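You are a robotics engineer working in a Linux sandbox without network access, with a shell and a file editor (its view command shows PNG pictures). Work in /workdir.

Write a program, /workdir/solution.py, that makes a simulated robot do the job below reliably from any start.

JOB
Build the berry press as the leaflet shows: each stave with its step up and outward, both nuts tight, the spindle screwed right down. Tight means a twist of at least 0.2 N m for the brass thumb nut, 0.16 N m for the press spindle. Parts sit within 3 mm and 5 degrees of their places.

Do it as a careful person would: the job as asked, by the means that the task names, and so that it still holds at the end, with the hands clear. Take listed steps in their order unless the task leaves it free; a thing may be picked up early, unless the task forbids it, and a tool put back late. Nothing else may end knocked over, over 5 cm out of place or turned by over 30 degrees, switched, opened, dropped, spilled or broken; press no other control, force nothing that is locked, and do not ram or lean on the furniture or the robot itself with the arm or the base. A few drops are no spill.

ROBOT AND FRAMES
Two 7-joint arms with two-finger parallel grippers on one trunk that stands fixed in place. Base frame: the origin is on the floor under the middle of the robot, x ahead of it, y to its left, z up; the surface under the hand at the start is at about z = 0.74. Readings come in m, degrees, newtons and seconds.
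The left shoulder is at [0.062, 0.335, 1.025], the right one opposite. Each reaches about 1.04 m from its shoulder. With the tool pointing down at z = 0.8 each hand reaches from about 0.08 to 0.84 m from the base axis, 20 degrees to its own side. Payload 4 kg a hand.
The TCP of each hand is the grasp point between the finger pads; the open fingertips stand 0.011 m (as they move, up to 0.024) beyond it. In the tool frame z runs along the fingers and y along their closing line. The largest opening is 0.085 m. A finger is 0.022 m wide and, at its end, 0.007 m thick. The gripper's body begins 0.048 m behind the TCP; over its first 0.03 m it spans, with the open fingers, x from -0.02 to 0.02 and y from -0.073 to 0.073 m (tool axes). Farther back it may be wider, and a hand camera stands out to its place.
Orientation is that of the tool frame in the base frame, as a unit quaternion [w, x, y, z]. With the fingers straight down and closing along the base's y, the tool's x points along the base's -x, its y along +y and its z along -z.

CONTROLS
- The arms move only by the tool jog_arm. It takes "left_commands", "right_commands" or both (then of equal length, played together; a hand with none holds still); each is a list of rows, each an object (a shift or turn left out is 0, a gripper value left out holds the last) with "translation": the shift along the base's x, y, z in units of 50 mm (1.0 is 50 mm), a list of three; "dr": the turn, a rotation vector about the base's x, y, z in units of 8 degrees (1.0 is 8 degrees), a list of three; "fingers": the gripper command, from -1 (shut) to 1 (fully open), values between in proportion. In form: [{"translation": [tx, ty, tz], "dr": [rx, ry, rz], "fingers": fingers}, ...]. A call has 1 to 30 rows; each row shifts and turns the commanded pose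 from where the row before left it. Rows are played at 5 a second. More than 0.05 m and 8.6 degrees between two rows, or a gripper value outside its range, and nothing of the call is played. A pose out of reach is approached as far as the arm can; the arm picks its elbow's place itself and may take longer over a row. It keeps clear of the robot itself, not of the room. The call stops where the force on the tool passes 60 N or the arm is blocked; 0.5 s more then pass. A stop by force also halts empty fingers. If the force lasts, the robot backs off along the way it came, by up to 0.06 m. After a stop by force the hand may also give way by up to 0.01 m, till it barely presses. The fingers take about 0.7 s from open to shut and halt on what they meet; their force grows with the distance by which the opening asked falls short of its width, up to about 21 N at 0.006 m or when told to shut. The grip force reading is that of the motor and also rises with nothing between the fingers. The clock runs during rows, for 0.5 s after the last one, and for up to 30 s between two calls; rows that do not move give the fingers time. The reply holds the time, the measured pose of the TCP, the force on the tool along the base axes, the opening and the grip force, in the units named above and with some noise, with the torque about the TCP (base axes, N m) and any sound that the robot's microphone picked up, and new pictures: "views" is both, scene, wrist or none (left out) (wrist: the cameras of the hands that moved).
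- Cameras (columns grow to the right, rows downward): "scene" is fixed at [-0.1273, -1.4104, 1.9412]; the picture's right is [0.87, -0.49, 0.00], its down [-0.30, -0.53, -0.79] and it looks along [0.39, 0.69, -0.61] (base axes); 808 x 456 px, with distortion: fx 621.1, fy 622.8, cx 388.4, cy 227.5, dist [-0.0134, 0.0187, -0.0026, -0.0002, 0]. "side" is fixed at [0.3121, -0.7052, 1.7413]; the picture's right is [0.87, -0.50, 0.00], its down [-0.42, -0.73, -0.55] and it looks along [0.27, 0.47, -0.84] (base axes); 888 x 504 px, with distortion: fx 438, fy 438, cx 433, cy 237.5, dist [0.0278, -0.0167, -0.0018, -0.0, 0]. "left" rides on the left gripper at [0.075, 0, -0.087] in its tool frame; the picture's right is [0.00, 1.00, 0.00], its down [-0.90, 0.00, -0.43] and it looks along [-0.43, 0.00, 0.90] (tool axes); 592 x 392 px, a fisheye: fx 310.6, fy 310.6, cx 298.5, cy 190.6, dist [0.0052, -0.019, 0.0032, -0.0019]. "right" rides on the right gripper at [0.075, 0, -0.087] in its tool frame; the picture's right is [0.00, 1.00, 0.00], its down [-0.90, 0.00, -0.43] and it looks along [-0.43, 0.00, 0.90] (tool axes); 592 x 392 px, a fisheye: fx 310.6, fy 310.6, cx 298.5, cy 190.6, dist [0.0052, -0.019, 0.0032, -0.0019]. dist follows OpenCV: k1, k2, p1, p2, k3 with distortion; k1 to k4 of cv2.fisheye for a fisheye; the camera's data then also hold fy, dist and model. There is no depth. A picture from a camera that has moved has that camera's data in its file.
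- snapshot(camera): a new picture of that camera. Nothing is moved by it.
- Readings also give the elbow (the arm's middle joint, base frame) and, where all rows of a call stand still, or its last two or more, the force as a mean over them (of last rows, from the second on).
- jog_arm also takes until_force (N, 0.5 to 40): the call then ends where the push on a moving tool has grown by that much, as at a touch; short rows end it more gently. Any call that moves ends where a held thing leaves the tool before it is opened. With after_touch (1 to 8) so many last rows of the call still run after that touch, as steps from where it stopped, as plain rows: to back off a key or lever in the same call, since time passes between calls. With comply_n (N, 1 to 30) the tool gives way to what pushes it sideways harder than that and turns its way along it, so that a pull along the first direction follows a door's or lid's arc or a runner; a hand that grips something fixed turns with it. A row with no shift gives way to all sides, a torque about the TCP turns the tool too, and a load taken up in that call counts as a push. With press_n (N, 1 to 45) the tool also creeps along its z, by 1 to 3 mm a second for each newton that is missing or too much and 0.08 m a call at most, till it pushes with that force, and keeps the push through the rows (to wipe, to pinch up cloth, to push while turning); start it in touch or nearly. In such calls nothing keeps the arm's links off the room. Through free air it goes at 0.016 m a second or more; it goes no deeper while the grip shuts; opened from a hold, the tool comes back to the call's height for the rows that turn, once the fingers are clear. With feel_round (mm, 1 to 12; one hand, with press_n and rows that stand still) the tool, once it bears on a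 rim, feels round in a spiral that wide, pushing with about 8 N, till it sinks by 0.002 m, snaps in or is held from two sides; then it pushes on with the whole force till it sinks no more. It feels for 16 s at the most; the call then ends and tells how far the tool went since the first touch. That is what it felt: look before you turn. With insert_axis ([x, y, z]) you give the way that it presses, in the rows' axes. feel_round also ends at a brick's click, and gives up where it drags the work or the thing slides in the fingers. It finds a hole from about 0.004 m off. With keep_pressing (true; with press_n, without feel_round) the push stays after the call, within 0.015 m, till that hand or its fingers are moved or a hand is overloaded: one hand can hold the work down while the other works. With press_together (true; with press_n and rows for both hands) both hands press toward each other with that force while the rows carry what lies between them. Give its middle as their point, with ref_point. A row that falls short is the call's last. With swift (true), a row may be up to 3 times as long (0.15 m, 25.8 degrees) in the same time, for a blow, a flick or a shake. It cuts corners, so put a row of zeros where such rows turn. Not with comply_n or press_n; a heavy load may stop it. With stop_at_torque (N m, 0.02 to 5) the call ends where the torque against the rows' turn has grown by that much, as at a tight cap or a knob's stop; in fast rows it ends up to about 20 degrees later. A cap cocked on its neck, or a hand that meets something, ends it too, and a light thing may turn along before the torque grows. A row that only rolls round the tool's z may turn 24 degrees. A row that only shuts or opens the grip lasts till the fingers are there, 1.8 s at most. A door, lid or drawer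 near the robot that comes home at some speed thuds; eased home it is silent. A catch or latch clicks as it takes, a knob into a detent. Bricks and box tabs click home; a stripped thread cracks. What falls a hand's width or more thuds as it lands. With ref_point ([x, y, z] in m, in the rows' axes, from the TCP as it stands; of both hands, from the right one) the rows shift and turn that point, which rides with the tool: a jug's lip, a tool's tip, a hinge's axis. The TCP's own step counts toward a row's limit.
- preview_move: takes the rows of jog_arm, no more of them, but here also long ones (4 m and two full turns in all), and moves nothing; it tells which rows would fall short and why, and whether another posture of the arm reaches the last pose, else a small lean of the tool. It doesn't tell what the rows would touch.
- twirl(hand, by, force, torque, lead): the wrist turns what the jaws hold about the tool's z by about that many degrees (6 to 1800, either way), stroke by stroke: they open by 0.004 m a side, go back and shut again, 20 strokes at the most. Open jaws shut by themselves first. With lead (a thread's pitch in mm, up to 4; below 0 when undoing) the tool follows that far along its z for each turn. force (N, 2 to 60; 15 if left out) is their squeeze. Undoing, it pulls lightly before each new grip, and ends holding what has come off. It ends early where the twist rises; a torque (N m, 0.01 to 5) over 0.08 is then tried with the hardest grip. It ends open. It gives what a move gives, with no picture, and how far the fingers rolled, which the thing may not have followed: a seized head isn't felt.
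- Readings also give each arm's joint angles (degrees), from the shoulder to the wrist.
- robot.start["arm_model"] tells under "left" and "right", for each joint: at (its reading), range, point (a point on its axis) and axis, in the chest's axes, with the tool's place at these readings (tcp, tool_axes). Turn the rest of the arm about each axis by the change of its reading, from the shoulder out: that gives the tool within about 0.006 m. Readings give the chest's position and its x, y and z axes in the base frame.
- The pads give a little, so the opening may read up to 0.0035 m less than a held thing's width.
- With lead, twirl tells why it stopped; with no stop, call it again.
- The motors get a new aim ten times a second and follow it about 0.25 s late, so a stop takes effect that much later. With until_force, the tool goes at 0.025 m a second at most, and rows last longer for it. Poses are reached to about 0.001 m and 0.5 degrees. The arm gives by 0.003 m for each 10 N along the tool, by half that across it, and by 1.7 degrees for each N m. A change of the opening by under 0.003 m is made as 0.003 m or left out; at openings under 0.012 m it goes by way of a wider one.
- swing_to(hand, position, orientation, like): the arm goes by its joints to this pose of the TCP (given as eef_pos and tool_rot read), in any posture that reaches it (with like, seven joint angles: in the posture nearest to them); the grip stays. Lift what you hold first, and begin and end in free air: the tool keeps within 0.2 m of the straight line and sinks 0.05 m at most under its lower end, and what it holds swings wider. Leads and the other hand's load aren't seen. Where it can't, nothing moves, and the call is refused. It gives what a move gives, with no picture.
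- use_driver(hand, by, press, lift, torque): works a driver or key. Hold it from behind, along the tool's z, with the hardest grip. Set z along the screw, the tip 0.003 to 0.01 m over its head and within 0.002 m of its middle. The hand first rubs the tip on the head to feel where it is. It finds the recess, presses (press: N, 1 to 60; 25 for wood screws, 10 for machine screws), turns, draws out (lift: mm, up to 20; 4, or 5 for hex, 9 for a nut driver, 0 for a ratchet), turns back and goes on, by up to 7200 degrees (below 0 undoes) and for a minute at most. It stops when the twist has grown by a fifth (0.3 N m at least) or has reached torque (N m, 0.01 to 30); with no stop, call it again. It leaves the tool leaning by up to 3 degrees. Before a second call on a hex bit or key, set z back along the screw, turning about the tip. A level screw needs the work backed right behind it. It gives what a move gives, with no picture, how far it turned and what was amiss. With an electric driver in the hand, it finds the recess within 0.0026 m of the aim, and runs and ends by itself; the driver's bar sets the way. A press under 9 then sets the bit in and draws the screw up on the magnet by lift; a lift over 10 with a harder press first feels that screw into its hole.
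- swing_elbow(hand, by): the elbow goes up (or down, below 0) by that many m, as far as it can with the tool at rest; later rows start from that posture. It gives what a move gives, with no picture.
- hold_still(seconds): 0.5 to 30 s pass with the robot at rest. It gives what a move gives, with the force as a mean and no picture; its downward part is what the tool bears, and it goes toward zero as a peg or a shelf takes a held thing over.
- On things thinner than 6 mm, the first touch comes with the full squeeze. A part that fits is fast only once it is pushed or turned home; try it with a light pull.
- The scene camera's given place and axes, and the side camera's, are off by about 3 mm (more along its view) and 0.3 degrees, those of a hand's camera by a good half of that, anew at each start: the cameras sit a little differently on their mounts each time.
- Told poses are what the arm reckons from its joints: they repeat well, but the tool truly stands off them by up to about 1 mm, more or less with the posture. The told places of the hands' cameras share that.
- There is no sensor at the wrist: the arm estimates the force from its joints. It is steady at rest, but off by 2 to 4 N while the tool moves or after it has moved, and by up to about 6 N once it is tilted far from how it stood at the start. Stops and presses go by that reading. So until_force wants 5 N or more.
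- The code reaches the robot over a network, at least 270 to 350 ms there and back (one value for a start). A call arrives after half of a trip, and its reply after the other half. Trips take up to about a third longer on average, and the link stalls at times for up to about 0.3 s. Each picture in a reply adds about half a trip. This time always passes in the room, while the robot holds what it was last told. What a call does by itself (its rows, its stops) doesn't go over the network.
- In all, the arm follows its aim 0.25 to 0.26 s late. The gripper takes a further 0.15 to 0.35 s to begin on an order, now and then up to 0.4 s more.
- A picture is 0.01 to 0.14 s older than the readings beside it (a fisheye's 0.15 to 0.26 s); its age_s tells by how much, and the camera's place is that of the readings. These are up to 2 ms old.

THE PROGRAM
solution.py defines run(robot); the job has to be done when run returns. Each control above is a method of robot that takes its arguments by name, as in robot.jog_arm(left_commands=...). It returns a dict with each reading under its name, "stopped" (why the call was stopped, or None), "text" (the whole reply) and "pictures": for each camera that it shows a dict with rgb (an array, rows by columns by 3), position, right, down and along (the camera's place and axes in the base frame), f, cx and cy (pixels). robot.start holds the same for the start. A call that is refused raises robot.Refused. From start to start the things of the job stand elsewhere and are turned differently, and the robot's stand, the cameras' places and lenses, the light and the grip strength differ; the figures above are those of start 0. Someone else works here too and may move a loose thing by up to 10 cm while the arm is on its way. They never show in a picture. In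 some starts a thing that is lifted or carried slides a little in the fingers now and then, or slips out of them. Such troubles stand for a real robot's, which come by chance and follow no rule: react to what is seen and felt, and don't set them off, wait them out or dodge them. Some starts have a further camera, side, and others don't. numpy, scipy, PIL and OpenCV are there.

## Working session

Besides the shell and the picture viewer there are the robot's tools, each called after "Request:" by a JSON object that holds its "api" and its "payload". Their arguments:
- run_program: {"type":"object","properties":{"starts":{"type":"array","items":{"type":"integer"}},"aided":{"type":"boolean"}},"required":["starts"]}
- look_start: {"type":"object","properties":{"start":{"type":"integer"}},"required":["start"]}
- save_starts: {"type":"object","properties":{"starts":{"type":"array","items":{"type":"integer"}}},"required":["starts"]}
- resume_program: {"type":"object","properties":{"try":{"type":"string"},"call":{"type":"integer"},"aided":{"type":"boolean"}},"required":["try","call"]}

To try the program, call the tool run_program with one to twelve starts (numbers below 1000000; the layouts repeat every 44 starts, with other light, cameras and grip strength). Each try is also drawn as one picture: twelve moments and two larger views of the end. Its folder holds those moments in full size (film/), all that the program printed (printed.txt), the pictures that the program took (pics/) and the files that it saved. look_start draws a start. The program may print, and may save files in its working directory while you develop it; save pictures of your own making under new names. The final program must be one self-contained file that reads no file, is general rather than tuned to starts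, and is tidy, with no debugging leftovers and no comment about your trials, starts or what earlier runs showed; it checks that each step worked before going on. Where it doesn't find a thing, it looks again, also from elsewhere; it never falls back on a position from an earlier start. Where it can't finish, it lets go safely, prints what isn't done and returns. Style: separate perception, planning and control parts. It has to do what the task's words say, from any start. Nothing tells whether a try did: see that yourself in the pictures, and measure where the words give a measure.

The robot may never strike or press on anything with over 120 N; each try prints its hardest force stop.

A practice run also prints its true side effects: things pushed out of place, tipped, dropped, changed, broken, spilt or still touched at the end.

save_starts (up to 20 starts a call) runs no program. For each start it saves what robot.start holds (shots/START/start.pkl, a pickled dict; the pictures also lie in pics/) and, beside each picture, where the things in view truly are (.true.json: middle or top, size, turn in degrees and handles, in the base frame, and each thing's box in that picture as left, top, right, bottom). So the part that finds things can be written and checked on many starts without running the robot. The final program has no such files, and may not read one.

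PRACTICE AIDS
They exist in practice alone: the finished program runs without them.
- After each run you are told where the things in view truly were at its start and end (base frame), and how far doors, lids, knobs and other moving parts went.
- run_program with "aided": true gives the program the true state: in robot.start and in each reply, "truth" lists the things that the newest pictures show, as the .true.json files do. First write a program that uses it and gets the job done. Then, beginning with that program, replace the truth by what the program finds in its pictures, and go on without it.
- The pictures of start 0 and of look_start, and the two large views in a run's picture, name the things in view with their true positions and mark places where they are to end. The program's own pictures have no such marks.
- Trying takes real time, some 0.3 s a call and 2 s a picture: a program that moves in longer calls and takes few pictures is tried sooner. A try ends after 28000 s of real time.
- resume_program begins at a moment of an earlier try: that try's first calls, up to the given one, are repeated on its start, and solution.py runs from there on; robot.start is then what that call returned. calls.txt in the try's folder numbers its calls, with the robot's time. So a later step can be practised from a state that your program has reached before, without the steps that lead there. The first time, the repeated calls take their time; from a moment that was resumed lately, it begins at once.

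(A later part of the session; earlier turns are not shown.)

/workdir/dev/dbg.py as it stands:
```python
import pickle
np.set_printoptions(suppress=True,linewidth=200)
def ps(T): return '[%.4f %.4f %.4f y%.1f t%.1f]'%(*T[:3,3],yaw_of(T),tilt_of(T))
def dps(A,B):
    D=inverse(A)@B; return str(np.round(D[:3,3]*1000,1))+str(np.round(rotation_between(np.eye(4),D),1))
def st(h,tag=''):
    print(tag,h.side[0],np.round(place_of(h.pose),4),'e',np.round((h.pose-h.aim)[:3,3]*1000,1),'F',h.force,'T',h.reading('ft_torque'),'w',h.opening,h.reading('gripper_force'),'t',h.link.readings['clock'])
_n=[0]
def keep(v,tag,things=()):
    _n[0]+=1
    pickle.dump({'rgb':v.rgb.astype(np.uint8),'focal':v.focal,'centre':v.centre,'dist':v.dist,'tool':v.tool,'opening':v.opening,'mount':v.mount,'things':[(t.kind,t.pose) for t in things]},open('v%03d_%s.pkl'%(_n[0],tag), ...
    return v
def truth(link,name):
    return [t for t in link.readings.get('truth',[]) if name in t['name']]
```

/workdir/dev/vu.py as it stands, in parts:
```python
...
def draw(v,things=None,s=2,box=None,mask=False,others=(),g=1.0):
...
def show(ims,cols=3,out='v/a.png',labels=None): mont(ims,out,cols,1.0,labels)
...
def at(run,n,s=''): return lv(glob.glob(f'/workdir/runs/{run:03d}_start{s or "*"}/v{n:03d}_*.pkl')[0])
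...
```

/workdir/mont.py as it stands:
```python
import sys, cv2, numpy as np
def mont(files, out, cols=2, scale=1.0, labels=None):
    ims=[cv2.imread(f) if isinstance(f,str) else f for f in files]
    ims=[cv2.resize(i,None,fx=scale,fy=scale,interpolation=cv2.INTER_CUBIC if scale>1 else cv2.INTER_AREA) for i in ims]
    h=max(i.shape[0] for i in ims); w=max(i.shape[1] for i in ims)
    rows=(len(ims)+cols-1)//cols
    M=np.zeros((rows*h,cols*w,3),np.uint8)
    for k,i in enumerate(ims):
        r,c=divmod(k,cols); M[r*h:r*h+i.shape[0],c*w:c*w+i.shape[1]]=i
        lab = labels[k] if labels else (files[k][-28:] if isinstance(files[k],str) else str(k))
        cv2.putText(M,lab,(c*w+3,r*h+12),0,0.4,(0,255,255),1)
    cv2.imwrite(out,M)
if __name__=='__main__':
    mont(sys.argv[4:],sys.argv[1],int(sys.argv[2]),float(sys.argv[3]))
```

```bash
cd /workdir; cat src/d_scene.py
```

```text
CELL = 0.003
CELLS = np.stack(np.meshgrid(np.arange(0.2, 1.1, CELL), np.arange(-0.9, 0.8, CELL), indexing="ij"), axis=-1)
LEVELS = (0.005, 0.011, 0.021, 0.034, 0.06, 0.09, 0.118)
HUE = {"base": "warm", "rack": "warm", "block": "warm", "stamp": "warm", "post": "warm", "stave": "warm",
       "nut": "brass", "beam": "green", "hoop": "green", "pan": "plain", "spindle": "plain", "leaflet": "paper"}
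CONTRAST = {kind: {"warm": WARM, "brass": WARM, "green": GREEN}.get(hue) for kind, hue in HUE.items()}
PLAIN_SHAPES = {"base": SHAPES["base"][:1], "pan": [Tube(0.06, (0.015, 0.025))],
                "leaflet": [Box((0, 0.06), (-0.21, 0.21), (0, 0.006))]}
SEARCH_YAWS = {"base": range(0, 180, 4), "rack": range(90, 270, 4), "beam": range(0, 180, 4), "block": range(0, 90, 10),
               "leaflet": range(-40, 41, 3), "spindle": range(0, 360, 10)}
ON_TABLE = (0.004, 0.004, 0, 0, 0, 4)


def tints(view, blur):
    """Each pixel's warmth, greenness and brightness, judged against the table's own colour."""
    log = np.log(cv2.GaussianBlur(view.rgb, (0, 0), blur) + 6)
    tint = np.dstack([log[..., 0] - log[..., 2], log[..., 1] - (log[..., 0] + log[..., 2]) / 2, log.mean(axis=2)])
    seen = tint[view.free > 0]
    return tint - np.median(seen[seen[:, 0] < np.percentile(seen[:, 0], 25)], axis=0)


def hues(view):
    """How far each pixel is of each hue."""
    warmth, green, _ = np.moveaxis(tints(view, 0.7), -1, 0)
    return {"table": (1 - ramp(warmth, 0.25, 0.35)),
            "paper": np.maximum(ramp(warmth, 0.15, 0.3), ramp(view.rgb.min(axis=2), 215, 240)),
            "warm": ramp(warmth, 0.55, 0.85),
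            "brass": ramp(warmth, 0.45, 0.75) * ramp(green, 0.13, 0.25),
            "green": ramp(green, 0.08, 0.22) * (1 - ramp(warmth, 0.4, 0.6)),
            "plain": ramp(warmth, 0.2, 0.35) * (1 - ramp(warmth, 0.8, 1.0))}


@functools.lru_cache(maxsize=None)
def template(kind, yaw):
    """For each level that cuts the thing: which cells lie in it, and which in a band round it."""
    thing = Thing(kind, frame(yaw=yaw) @ REST_POSES[kind][0], PLAIN_SHAPES.get(kind))
    count = int(np.abs(thing.surface(0.02)[:, :2]).max() / CELL) + 7
    axis = CELL * np.arange(-count, count + 1)
    cuts = {}
    for level in LEVELS:
        points = np.stack(np.meshgrid(axis, axis, [level], indexing="ij"), axis=-1)[:, :, 0]
        inside = (thing.distance(points) < 0.0003).astype(np.uint8)
        if inside.any():
            away = CELL * cv2.distanceTransform(1 - inside, cv2.DIST_L2, 5)
            hidden = (kind == "leaflet") & (points @ heading(yaw) > 0.03)
            cuts[level] = inside.astype(np.float32), ((away > 0.005) & (away < 0.015) & ~hidden).astype(np.float32)
    return cuts


class Survey:
    """Views of the whole table, in which things are found by their hue and bulk."""

    def __init__(self, views):
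        self.views = views
        self.hues = [hues(view) for view in views]
        self.pixels = {level: [self._cell_pixels(view, level) for view in views] for level in LEVELS}
        self.table = self._find_table()
        self.open = [self._on_table(view) for view in views]

    @staticmethod
    def _cell_pixels(view, level):
        return view.project(np.dstack([CELLS, np.full(CELLS.shape[:2], TABLE_Z + level)])).astype(np.float32)

    def _levelled(self, images, level):
        return np.array([cv2.remap(image, pixels, None, cv2.INTER_LINEAR)
                         for image, pixels in zip(images, self.pixels[level])])

    def _find_table(self):
        """The corners of the table's top."""
        seen = self._levelled([view.free for view in self.views], LEVELS[0])
        blue = (seen * self._levelled([hue["table"] for hue in self.hues], LEVELS[0])).sum(axis=0)
        mask = cv2.morphologyEx((blue > 0.7 * seen.sum(axis=0) + 0.1).astype(np.uint8), cv2.MORPH_OPEN, np.ones((9, 9)))
        _, labels, stats, _ = cv2.connectedComponentsWithStats(mask)
        if len(stats) < 2:
            raise Trouble("the table is not seen")
        cells = CELLS[labels == 1 + stats[1:, cv2.CC_STAT_AREA].argmax()]
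        return cv2.boxPoints(cv2.minAreaRect(cells.astype(np.float32)))

    def _on_table(self, view):
        """1 where a pixel of the view looks at the table or at something on it."""
        rows, columns = np.indices(view.free.shape)
        places = view.on_level(np.dstack([columns, rows]), TABLE_Z)
        return view.free * (inset(self.table, places) > 0.002).astype(np.float32)

    def discount(self, thing):
        """Leaves the pixels that show this thing out of further searches."""
        for view, mask in zip(self.views, self.open):
            mask *= 1 - view.silhouette(thing)

    def _evidence(self, hue, level):
        """For each cell: whether the views show the hue there on the whole, and whether all of them do."""
        seen = self._levelled(self.open, level)
        shown = self._levelled([hues[hue] for hues in self.hues], level)
        mean = ((seen * shown).sum(axis=0) + 0.01) / (seen.sum(axis=0) + 0.1)
        return mean, np.minimum(mean, np.where(seen > 0.9, shown, 1).min(axis=0))

    def guesses(self, kind, count=3):
        """The likeliest places of a thing of this kind, each as a score up to 1 and the thing."""
        evidence = functools.lru_cache(maxsize=None)(lambda level: self._evidence(HUE[kind], level))
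        best, yaws = np.full(CELLS.shape[:2], -1.0), np.zeros(CELLS.shape[:2])
        for yaw in SEARCH_YAWS.get(kind, (0,)):
            cuts = template(kind, yaw)
            area, band_area = (sum(cut[k].sum() for cut in cuts.values()) for k in (0, 1))
            score = sum(cv2.filter2D(evidence(level)[0], -1, inside / area)
                        - cv2.filter2D(evidence(level)[1], -1, band / band_area) for level, (inside, band) in cuts.items())
            yaws[score > best] = yaw
            best = np.maximum(best, score)
        found = []
        for _ in range(count):
            cell = np.unravel_index(best.argmax(), best.shape)
            found.append((best[cell], Thing(kind, frame((*CELLS[cell], TABLE_Z), yaws[cell]) @ REST_POSES[kind][0])))
            best[np.linalg.norm(CELLS - CELLS[cell], axis=-1) < 0.025] = -1
        return found

    def share(self, hue, points, others):
        """How much of the hue the views show at each of these points."""
        seen = np.array([view.shows(points, others) for view in self.views])
        shown = np.array([view.sample(hues[hue], view.project(points)) for view, hues in zip(self.views, self.hues)])
        return (seen * shown).sum(axis=0) / (seen.sum(axis=0) + 0.1)

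    def fitted(self, thing, others):
        return fit_outline(thing, self.views, ON_TABLE, others, CONTRAST[thing.kind], (4, 3, 2), frame(place_of(thing.pose)))

    def turned_right(self, thing, others):
        """Settles what a thing's bulk leaves open: where the pan's spout and the base's close pins point."""
        if thing.kind == "pan":
            spout = sum(self.share("plain", apply(thing.pose, ring(r, 0.014, 180)), others) for r in (0.078, 0.085, 0.092))
            return thing.pose @ frame(yaw=2 * np.argmax(sum(np.roll(spout, k) for k in range(-2, 3))))
        if thing.kind == "base":
            pins = [(x, y, BASE_TOP + z) for x, y in PINS for z in (0.004, 0.008)]
            return max(thing.pose, thing.pose @ frame(yaw=180), key=lambda pose: self.share("brass", apply(pose, pins), others).sum())
        return thing.pose

    def confirms(self, thing, others):
        """Whether the thing is still where it is thought to be."""
        fit = self.fitted(thing, others)
        return fit.good(0.35) and gap(fit.pose, thing.pose) < 0.006

    def find(self, kind, others):
        """A thing of this kind that is not among the others, or None."""
        best, best_merit = None, 0.9
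        for score, guess in self.guesses(kind):
            if score > 0.3 and score + 1 > best_merit:
                fit = self.fitted(guess, others)
                if fit.count >= 12 and score + fit.support > best_merit:
                    best, best_merit = guess.at(fit.pose), score + fit.support
        if best is not None and kind in ("base", "pan", "rack"):
            best.pose = self.turned_right(best, others)
            best.pose = self.fitted(filled_rack(best.pose) if kind == "rack" else best, others).pose
        return best


DETAILS = {"base": SHAPES["base"][1:3], "beam": [BUSH]}
IN_HAND = {"stave": (0.0015, 0.0008, 0.001, 1, 2, 0.5), "post": (0.002, 0.001, 0.0005, 1, 3, 0),
           "stamp": (0.002, 0.001, 0.001, 1, 3, 0), "beam": (0.002, 0.001, 0.001, 1, 2, 1),
           "hoop": (0.002, 0.002, 0.002, 5, 5, 3), "pan": (0.003, 0.003, 0.003, 4, 4, 3),
           "nut": (0.002, 0.0005, 0.0005, 0, 0, 0), "spindle": (0.002, 0.001, 0.002, 1.5, 3, 8)}
HEAVY = ("post", "stamp", "beam")
NEAR, FAR = (8, 4, 3, 2), (20, 12, 8, 4, 3, 2)


def locate_nut(nut, views, freedom, others, pivot=None):
    """Fits an upright nut by its top face if that is brighter than all round it, and any other by all its edges."""
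    radii = (6, 4, 3, 2)
    face = fit_outline(Thing("nut", nut.pose, NUT_FACES[:1]), views, freedom, others, BRIGHT, radii, pivot)
    if face.good(0.7) and tilt_of(nut.pose) < 20:
        return face
    return fit_outline(with_telltales(nut), views, freedom, others, None, radii, pivot)


def locate_rack(rack, views):
    """Fits the full rack both ways round; the steps of its staves tell which is right."""
    racks = (filled_rack(rack.pose @ frame(yaw=turn), STAVE_FACES) for turn in (0, 180))
    return max((fit_outline(rack, views, ON_TABLE, (), None, NEAR) for rack in racks), key=lambda fit: fit.support)


def locate(thing, views, others):
    """Fits a thing that rests on something level, first as a whole and then by its finest marks."""
    pivot = frame(place_of(thing.pose))
    if thing.kind == "pan":
        fit = fit_holes(thing, views, ON_TABLE, others, (4, 3, 2), pivot)
        return fit if fit.good(0.7) else fit_holes(search_holes(thing, views[0]), views, ON_TABLE, others)
    fit = fit_outline(thing, views, ON_TABLE, others, CONTRAST[thing.kind], NEAR, pivot)
    if not fit.good(0.6):
        any_edges = fit_outline(thing, views, ON_TABLE, others, None, NEAR, pivot)
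        any_edges.support -= 0.1
        fit = max(fit, any_edges, fit_outline(thing, views, ON_TABLE, others, CONTRAST[thing.kind], FAR, pivot),
                  key=lambda fit: fit.support)
    if thing.kind == "nut":
        fine = locate_nut(thing.at(fit.pose), views, (0.002, 0.002, 0, 0, 0, 0), others, pivot)
        return fine if fine.good() else fit
    if thing.kind in DETAILS:
        details = Thing(thing.kind, fit.pose, DETAILS[thing.kind])
        fine = fit_outline(details, views, (0.001, 0.001, 0, 0, 0, 0.5 * (thing.kind == "base")), others, None, (3, 2))
        return Fit(fine.pose, (fit.support + fine.support) / 2, fit.count) if fine.good() else fit
    return fit


def locate_held(thing, views, others):
    """Fits a part in the hand that took the first of the views."""
    tool, axis = views[0].tool, thing.pose[:3, 2]
    pivot = frame(apply(tool, (0, 0, fingertip(views[0].opening) - 0.008)))
    across = unit(np.cross(tool[:3, 1], axis))
    pivot[:3, :3] = np.stack([across, np.cross(axis, across), axis], axis=1)
    freedom = np.array(IN_HAND[thing.kind])
    if thing.kind == "pan":
        fit = fit_holes(thing, views, freedom, (), (4, 3, 2), pivot)
        drooping = (thing.at(pivot @ turned((angle, 0, 0)) @ inverse(pivot) @ thing.pose) for angle in range(-20, 21, 5))
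        return fit if fit.good(0.8) else max((fit_holes(search_holes(pan, views[0]), views, freedom, (), (4, 3, 2), pivot)
                                              for pan in drooping), key=lambda fit: fit.support)
    if thing.kind == "nut":
        return locate_nut(thing, views, freedom, others, pivot)
    if thing.kind == "beam":
        thing = with_telltales(thing)
    if len(views) > 1:
        others = [*others, Thing("gripper", tool, gripper(tool, views[0].opening).solids[:9])]
    elif thing.kind == "spindle":
        freedom *= (0.1, 0.2, 1, 0.1, 0.05, 0)
    fit = fit_outline(thing, views, freedom, others, None, (6, 4, 3, 2), pivot)
    if fit.good(0.7):
        return fit
    slips = itertools.product(range(-30, 31, 10), (0, 0.005, 0.01, 0.016)) if thing.kind in HEAVY else [(0, 0)]
    guesses = (pivot @ turned((0, swing, 0)) @ inverse(pivot) @ raised(thing.pose, -slide) for swing, slide in slips)
    slid = max((fit_outline(thing.at(guess), views, 2 * freedom, others, None, (10, 6, 4, 3, 2), pivot) for guess in guesses),
               key=lambda fit: fit.count * (fit.support - 0.5))
    return slid if slid.good(max(0.6, fit.support + 0.15), fit.count / 2) else fit


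def presence(thing, views, others):
    """How well the views show a part at its place in the press, where it has little play."""
    if thing.kind == "pan":
        return fit_holes(thing, views, (0.002, 0.002, 0, 0, 0, 2), others, (4, 3, 2)).support
    return np.mean([fit_outline(thing, views, (0.0007, 0.0007, 0.001, 1.5, 1.5, 1.5), others, contrast, (4, 3, 2)).support
                    for contrast in (None, CONTRAST[thing.kind])])


def locate_hanging(thing, views, others, height):
    """Fits a part that may have stuck on its way down, at most this high over its place."""
    return max((fit_outline(thing.at(raised(thing.pose, by)), views, (0.0015, 0.0015, 0.005, 3, 3, 1), others,
                            CONTRAST[thing.kind], (12, 8, 4, 3, 2)) for by in steps(0, height, 0.008)), key=lambda fit: fit.support)


def locate_on_axis(thing, views):
    """Fits the height and turn of a nut or the spindle on its thread."""
    guesses = [thing.at(raised(thing.pose, by)) for by in (0, -0.004, 0.004)]
    if thing.kind == "nut":
        fits = (locate_nut(guess, views, (0.002, 0.002, 0.005, 0, 0, 0), ()) for guess in guesses)
    else:
        fits = (fit_outline(guess, views, (0.0003, 0.0003, 0.005, 0, 0, 6), (), None, (8, 5, 3, 2)) for guess in guesses)
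    return max(fits, key=lambda fit: fit.support)


# Warmth, greenness and brightness of each kind: their means and their spreads.
WOOD, PAINT = ((1.15, 0.08, -0.2), (0.22, 0.05, 0.5)), ((0.1, 0.42, -0.4), (0.22, 0.16, 0.6))
COLOURS = {"stave": ((0.82, 0.1, 0.3), (0.2, 0.035, 0.45)), "post": WOOD, "stamp": WOOD, "hoop": PAINT, "beam": PAINT,
           "nut": ((1.7, 0.38, -0.2), (0.5, 0.15, 0.6)), "spindle": ((0.38, -0.02, -0.3), (0.1, 0.03, 0.9)),
           "pan": ((0.45, 0.0, -0.1), (0.15, 0.04, 0.7))}
# The turns and flips about its middle that a part's bulk leaves open.
ROLLS = {"stave": [(0, 0, 45), (0, 0, 90), (0, 0, 135)], "spindle": [(0, 0, 45), (0, 0, -45)],
         "beam": [(45, 0, 0), (90, 0, 0), (135, 0, 0)],
         "nut": [*ring(40, 0, 6), *ring(75, 0, 9), *ring(110, 0, 9), *ring(145, 0, 6), (180, 0, 0)]}
FLIPS = {"stave": [(180, 0, 0), (0, 180, 0), (0, 0, 180)], "beam": [(180, 0, 0)], "nut": [*ring(20, 0, 5), (180, 0, 0)]}
# The places on another thing into which a part can fall.
SEATS = {("stave", "rack"): RACK_SLOTS, ("stave", "pan"): PAN_SLOTS, ("post", "base"): [ON_BASE @ rod for rod in RODS],
         ("nut", "base"): [rod @ frame((0, 0, THREAD_TOP)) for rod in RODS]}


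def expected(view, things, table):
    """For each pixel: how far off the known things or the table are there (0 if neither is), and which it shows."""
    rays = view.rays(np.dstack(np.indices(view.free.shape)[::-1]))
    depth = (TABLE_Z - view.eye[2]) / np.minimum(rays[..., 2], -1e-3)
    kinds = np.where(inset(table, view.eye + depth[..., None] * rays) > 0.002, "table", "").astype("U8")
    for thing in things:
        area, entry = view.silhouette(thing) > 0, np.full(depth.shape, np.inf)
        entry[area] = thing.entries(view.eye, rays[area]).min(axis=0)
        kinds[entry < depth] = thing.kind
        depth = np.minimum(depth, entry)
    return depth * view.free * ~np.isin(kinds, ("", "leaflet")), kinds


def misfit(colours, mean, spread):
    """The negative logarithm of a normal density, but for a constant."""
    off = np.subtract(colours, mean)
    return (np.sum(off @ np.linalg.inv(spread) * off, axis=-1) + np.linalg.slogdet(spread)[1]) / 2


def votes(view, kind, depth, kinds):
    """For each pixel: up to 1 if it looks like a part of this kind, down to -1 if like what is expected there."""
    tint, mean, spread = tints(view, 0.9), COLOURS[kind][0], np.diag(COLOURS[kind][1]) ** 2
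    unlike = np.full(depth.shape, misfit(mean, mean, spread) + 4.5)
    for known in np.unique(kinds[depth > 0]):
        area = (kinds == known) & (depth > 0)
        colours = tint[area]
        if len(colours) > 30:
            off = np.abs(colours[:, 0] - np.median(colours[:, 0]))
            for _ in range(3):
                usual = colours[off <= np.percentile(off, 75)]
                off = misfit(colours, usual.mean(axis=0), 2 * np.cov(usual.T) + np.diag((0.025, 0.008, 0.05)) ** 2)
            unlike[area] = np.minimum(unlike[area], off)
    return np.tanh((unlike - misfit(tint, mean, spread)) / 2) * (kinds != kind)


@functools.lru_cache(maxsize=None)
def probes(kind):
    """Points in a part, and points in a shell round it."""
    thing = Thing(kind, np.eye(4))
    low, high = thing.surface().min(axis=0), thing.surface().max(axis=0)
    points = np.random.default_rng(0).uniform(low - 0.012, high + 0.012, (20000, 3))
    distance = thing.distance(points)
    return points[distance < 0][:100], points[(distance > 0.004) & (distance < 0.012)][:100]


def resting_poses(thing, others):
    """The poses in which a part would fill much the same room and be in a seat or rest on what is under its middle."""
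    middle = middle_of(thing)
    for seat in (other.pose @ seat for other in others for seat in SEATS.get((thing.kind, other.kind), [])):
        if np.linalg.norm(middle_of(thing.at(seat)) - middle) < 0.009:
            yield from (seat, seat @ frame(yaw=180))
    drops = [other.entries(middle, -UP[None]).min() for other in others]
    for floor, rest in itertools.product({TABLE_Z, max([TABLE_Z, *(middle[2] - np.array(drops))])}, REST_POSES[thing.kind]):
        points, place = thing.at(rest).surface(0.015), (*middle[:2], floor)
        misses = [np.abs(thing.distance(apply(frame(place, yaw), points))).mean() for yaw in range(0, 360, 5)]
        if min(misses) < 0.005:
            yield from (frame(place, 5 * np.argmin(misses) + turn) @ rest for turn in (0, 180))


def locate_free(thing, views, others):
    """Fits a part that may lie in any pose, trying the ways round that its bulk leaves open."""
    marked = with_telltales(thing)
    middle = frame(middle_of(thing.at(np.eye(4))))
    views = sorted(views, key=lambda view: view.shows(thing.surface(), others).mean()
                   / np.linalg.norm(view.eye - middle_of(thing)) ** 2)[-4:]

    def merit(fit, bonus=0.0):
        sunk = max(0.0, TABLE_Z - 0.002 - thing.at(fit.pose).surface(0.03)[:, 2].min())
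        return fit.count * (fit.support + bonus - 40 * sunk - 0.4)

    def best_turn(pose, turns, slides, radii):
        pivots = [pose @ middle @ frame(slide * UP) @ turned(turn) for turn in [(0, 0, 0), *turns] for slide in slides]
        return max((fit_outline(marked.at(pivot @ inverse(middle)), views, (0.005, 0.005, 0.006, 6, 6, 12), others, None, radii, pivot)
                    for pivot in pivots), key=merit)

    rolled = best_turn(thing.pose, ROLLS.get(thing.kind, []), (0,), (10, 6, 4, 3, 2))
    free = best_turn(rolled.pose, FLIPS.get(thing.kind, []), (0, -0.007, 0.007), (6, 4, 3, 2))
    resting = [fit_outline(marked.at(pose), views, ON_TABLE, others, None, NEAR, frame(middle_of(thing.at(pose))))
               for pose in resting_poses(thing.at(free.pose), others)]
    return max([free, *resting], key=lambda fit: merit(fit, 0.15 * (fit is not free)))


class Hunt:
    """A search for a part that may lie anywhere in any pose, by its colour where the known things do not explain it."""

    def __init__(self, views, kind, others, table):
        self.views, self.kind, self.others = views, kind, others
        self.random = np.random.default_rng(len(views))
        self.maps = []
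        for view in views:
            depth, kinds = expected(view, others, table)
            self.maps.append(np.dstack([depth, votes(view, kind, depth, kinds)]).astype(np.float32))

    def evidence(self, points):
        """For each point: the mean and the least vote of the views that see it."""
        total, count, least = -0.5, 1, 1
        for view, image in zip(self.views, self.maps):
            depth, vote = np.moveaxis(view.sample(image, view.project(points)), -1, 0)
            seen = depth > np.linalg.norm(points - view.eye, axis=-1)
            total, count, least = total + seen * vote, count + seen, np.minimum(least, np.where(seen, vote, 1))
        return total / count, np.minimum(least, total / count)

    def scores(self, turns, places):
        inside, outside = (points @ np.swapaxes(turns, 1, 2) + places[:, None] for points in probes(self.kind))
        return self.evidence(inside)[0].mean(axis=1) - np.maximum(self.evidence(outside)[1], 0).mean(axis=1)

    def seeds(self):
        """Points that may lie in the part, and how likely each is."""
        points = []
        for view, image in zip(self.views, self.maps):
            chances = (image[..., 0] > 0) * cv2.erode(np.maximum(image[..., 1], 0), np.ones((2, 2))).astype(float) + 1e-9
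            rows, columns = np.unravel_index(self.random.choice(chances.size, 8000, p=chances.ravel() / chances.sum()), chances.shape)
            reach = image[rows, columns, 0] - 0.2 * self.random.random(len(rows)) ** 3
            points.append(view.eye + reach[:, None] * view.rays(np.stack([columns, rows], axis=1)))
        points = np.vstack(points)
        points = points[np.argsort(-self.evidence(points)[0])[:15000]]
        return points, self.evidence(points[:, None] + 0.003 * np.vstack([np.eye(3), -np.eye(3)]))[0].mean(axis=1)

    def guess(self, seeds):
        """Scatters poses over the seeds and breeds the best of them. Gives a score up to 1 and the thing."""
        inside = probes(self.kind)[0]
        middle, turns = inside.mean(axis=0), Rotation.random(1500, self.random)
        places = self.random.choice(seeds, 1500) - turns.apply(self.random.choice(inside, 1500))
        for spread in (1, 1, 1, 0.7, 0.7, 0.5, 0.35, 0.2, 0):
            scores = self.scores(turns.as_matrix(), places)
            best = np.argsort(-scores)[:20].repeat(20)
            noise = spread * self.random.normal(size=(400, 6)) * (np.arange(400) % 20 > 0)[:, None]
            middles = places[best] + turns[best].apply(middle) + 0.007 * noise[:, :3]
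            turns = Rotation.from_rotvec(0.2 * noise[:, 3:]) * turns[best]
            places = middles - turns.apply(middle)
        return scores.max(), Thing(self.kind, frame(places[0]) @ turned(turns[0].as_rotvec(degrees=True)))

    def guesses(self, count=4):
        points, chances = self.seeds()
        for _ in range(count):
            away = np.linalg.norm(points - points[chances.argmax()], axis=1)
            score, thing = self.guess(points[(away < 0.05) & (chances > chances.max() - 0.3)])
            chances[(thing.distance(points) < 0.012) | (away < 0.02)] = -1
            yield score, thing

    def turned_right(self, thing):
        """Flips a part whose ends are alike in bulk so that its top is up or toward the robot, and finds the pan's spout."""
        if thing.kind in ("pan", "post", "hoop") and thing.pose[:3, 2] @ (-0.3, 0, 1) < 0:
            middle = frame(middle_of(thing.at(np.eye(4))))
            thing = thing.at(thing.pose @ middle @ turned((180, 0, 0)) @ inverse(middle))
        if thing.kind == "pan":
            spout = sum(self.evidence(apply(thing.pose, ring(r, 0.014, 180)))[0] for r in (0.078, 0.085, 0.092))
            thing = thing.at(thing.pose @ frame(yaw=2 * np.argmax(sum(np.roll(spout, k) for k in range(-2, 3)))))
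        return thing

    def find(self):
        """The part, or None."""
        best, best_merit = None, 0.6
        for score, guess in sorted(self.guesses(), key=lambda pair: -pair[0]):
            if score + 0.9 > best_merit:
                fit = locate_free(self.turned_right(guess), self.views, self.others)
                merit = fit.support + self.scores(fit.pose[None, :3, :3], fit.pose[None, :3, 3])[0]
                if fit.count >= 12 and merit > best_merit:
                    best, best_merit = self.turned_right(guess.at(fit.pose)), merit
        return best


STAVES = [f"stave {k}" for k in range(1, 11)]
POSTS, NUTS = ["post 1", "post 2"], ["nut 1", "nut 2"]
LOOSE = ["pan", "beam", "hoop", "stamp", "block", *POSTS, *STAVES, "spindle", *NUTS]


def kind_of(name):
    return name.split()[0]


class Scene:
    """What is known of the table and of the things on it, by name. Held things are not in it.

    `fitted` names the parts that have been checked in their places in the press,
    `handled` the part that was last in hand.
    """

    def __init__(self):
        self.things, self.fitted, self.handled, self.table = {}, set(), None, None

    def __getitem__(self, name):
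        if name not in self.things:
            raise Trouble(f"the {name} has not been found")
        return self.things[name]

    def others(self, *names):
        return [thing for name, thing in self.things.items() if name not in names]

    def obstacles(self, *names):
        return np.vstack([np.zeros((0, 3)), *(thing.surface() for thing in self.others(*names))])

    def riders(self, name):
        """The parts that move when this thing does."""
        if name == "rack" and name in self.things:
            return [stave for stave in STAVES if stave in self.things
                    and self[name].distance(place_of(self[stave].pose)) < 0]
        kinds = {"base": SHAPES, "pan": ("stave", "hoop", "stamp")}.get(name, ())
        return [part for part in self.fitted if kind_of(part) in kinds]

    def put(self, name, pose):
        motion = pose @ inverse(self[name].pose)
        for moved in (name, *self.riders(name)):
            self[moved].pose = motion @ self[moved].pose

    def _confirmed(self, name, survey):
        return name in self.things and survey.confirms(self[name], self.others(name))

    def update(self, survey):
        """Checks all things against a survey and searches the table for those that are not where they were.
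        The part that was last in hand may have fallen anywhere, so it is left for a closer search."""
        self.table = survey.table
        for name in ("base", "leaflet", "rack"):
            found = None if self._confirmed(name, survey) else survey.find(name, self.others(name, *self.riders(name)))
            if found is not None and name in self.things:
                turn = 0 if abs(wrap(yaw_of(found.pose) - yaw_of(self[name].pose))) < 90 else 180
                self.put(name, found.pose @ frame(yaw=turn))
            elif found is not None:
                self.things[name] = found
                if name == "rack":
                    self.things.update(zip(STAVES, (Thing("stave", found.pose @ slot) for slot in RACK_SLOTS)))
            if name in self.things:
                survey.discount(self[name])
        lost = [name for name in LOOSE if name not in self.fitted and (name == self.handled or not self._confirmed(name, survey))]
        self.things = {name: thing for name, thing in self.things.items() if name not in lost}
        for thing in self.others("base", "leaflet", "rack"):
            survey.discount(thing)
        for name in lost:
            found = None if name != "pan" and name in (self.handled, *STAVES) else survey.find(kind_of(name), self.others())
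            if found is not None:
                self.things[name] = found
                survey.discount(found)
```

```bash
cd /workdir/dev; cat > /tmp/e1.py <<'E'
from vu import *
ims=[]
for n in (58,73,79,97,105,120,135,149):
    v=at(62,n,25); ims.append(draw(v,[t for t in v.things if t.kind in('nut',)],0.8))
show(ims,4,labels=[str(n) for n in (58,73,79,97,105,120,135,149)])
E
PYTHONPATH=$PYTHONPATH:. python3 /tmp/e1.py
```

```text
(no output)
```

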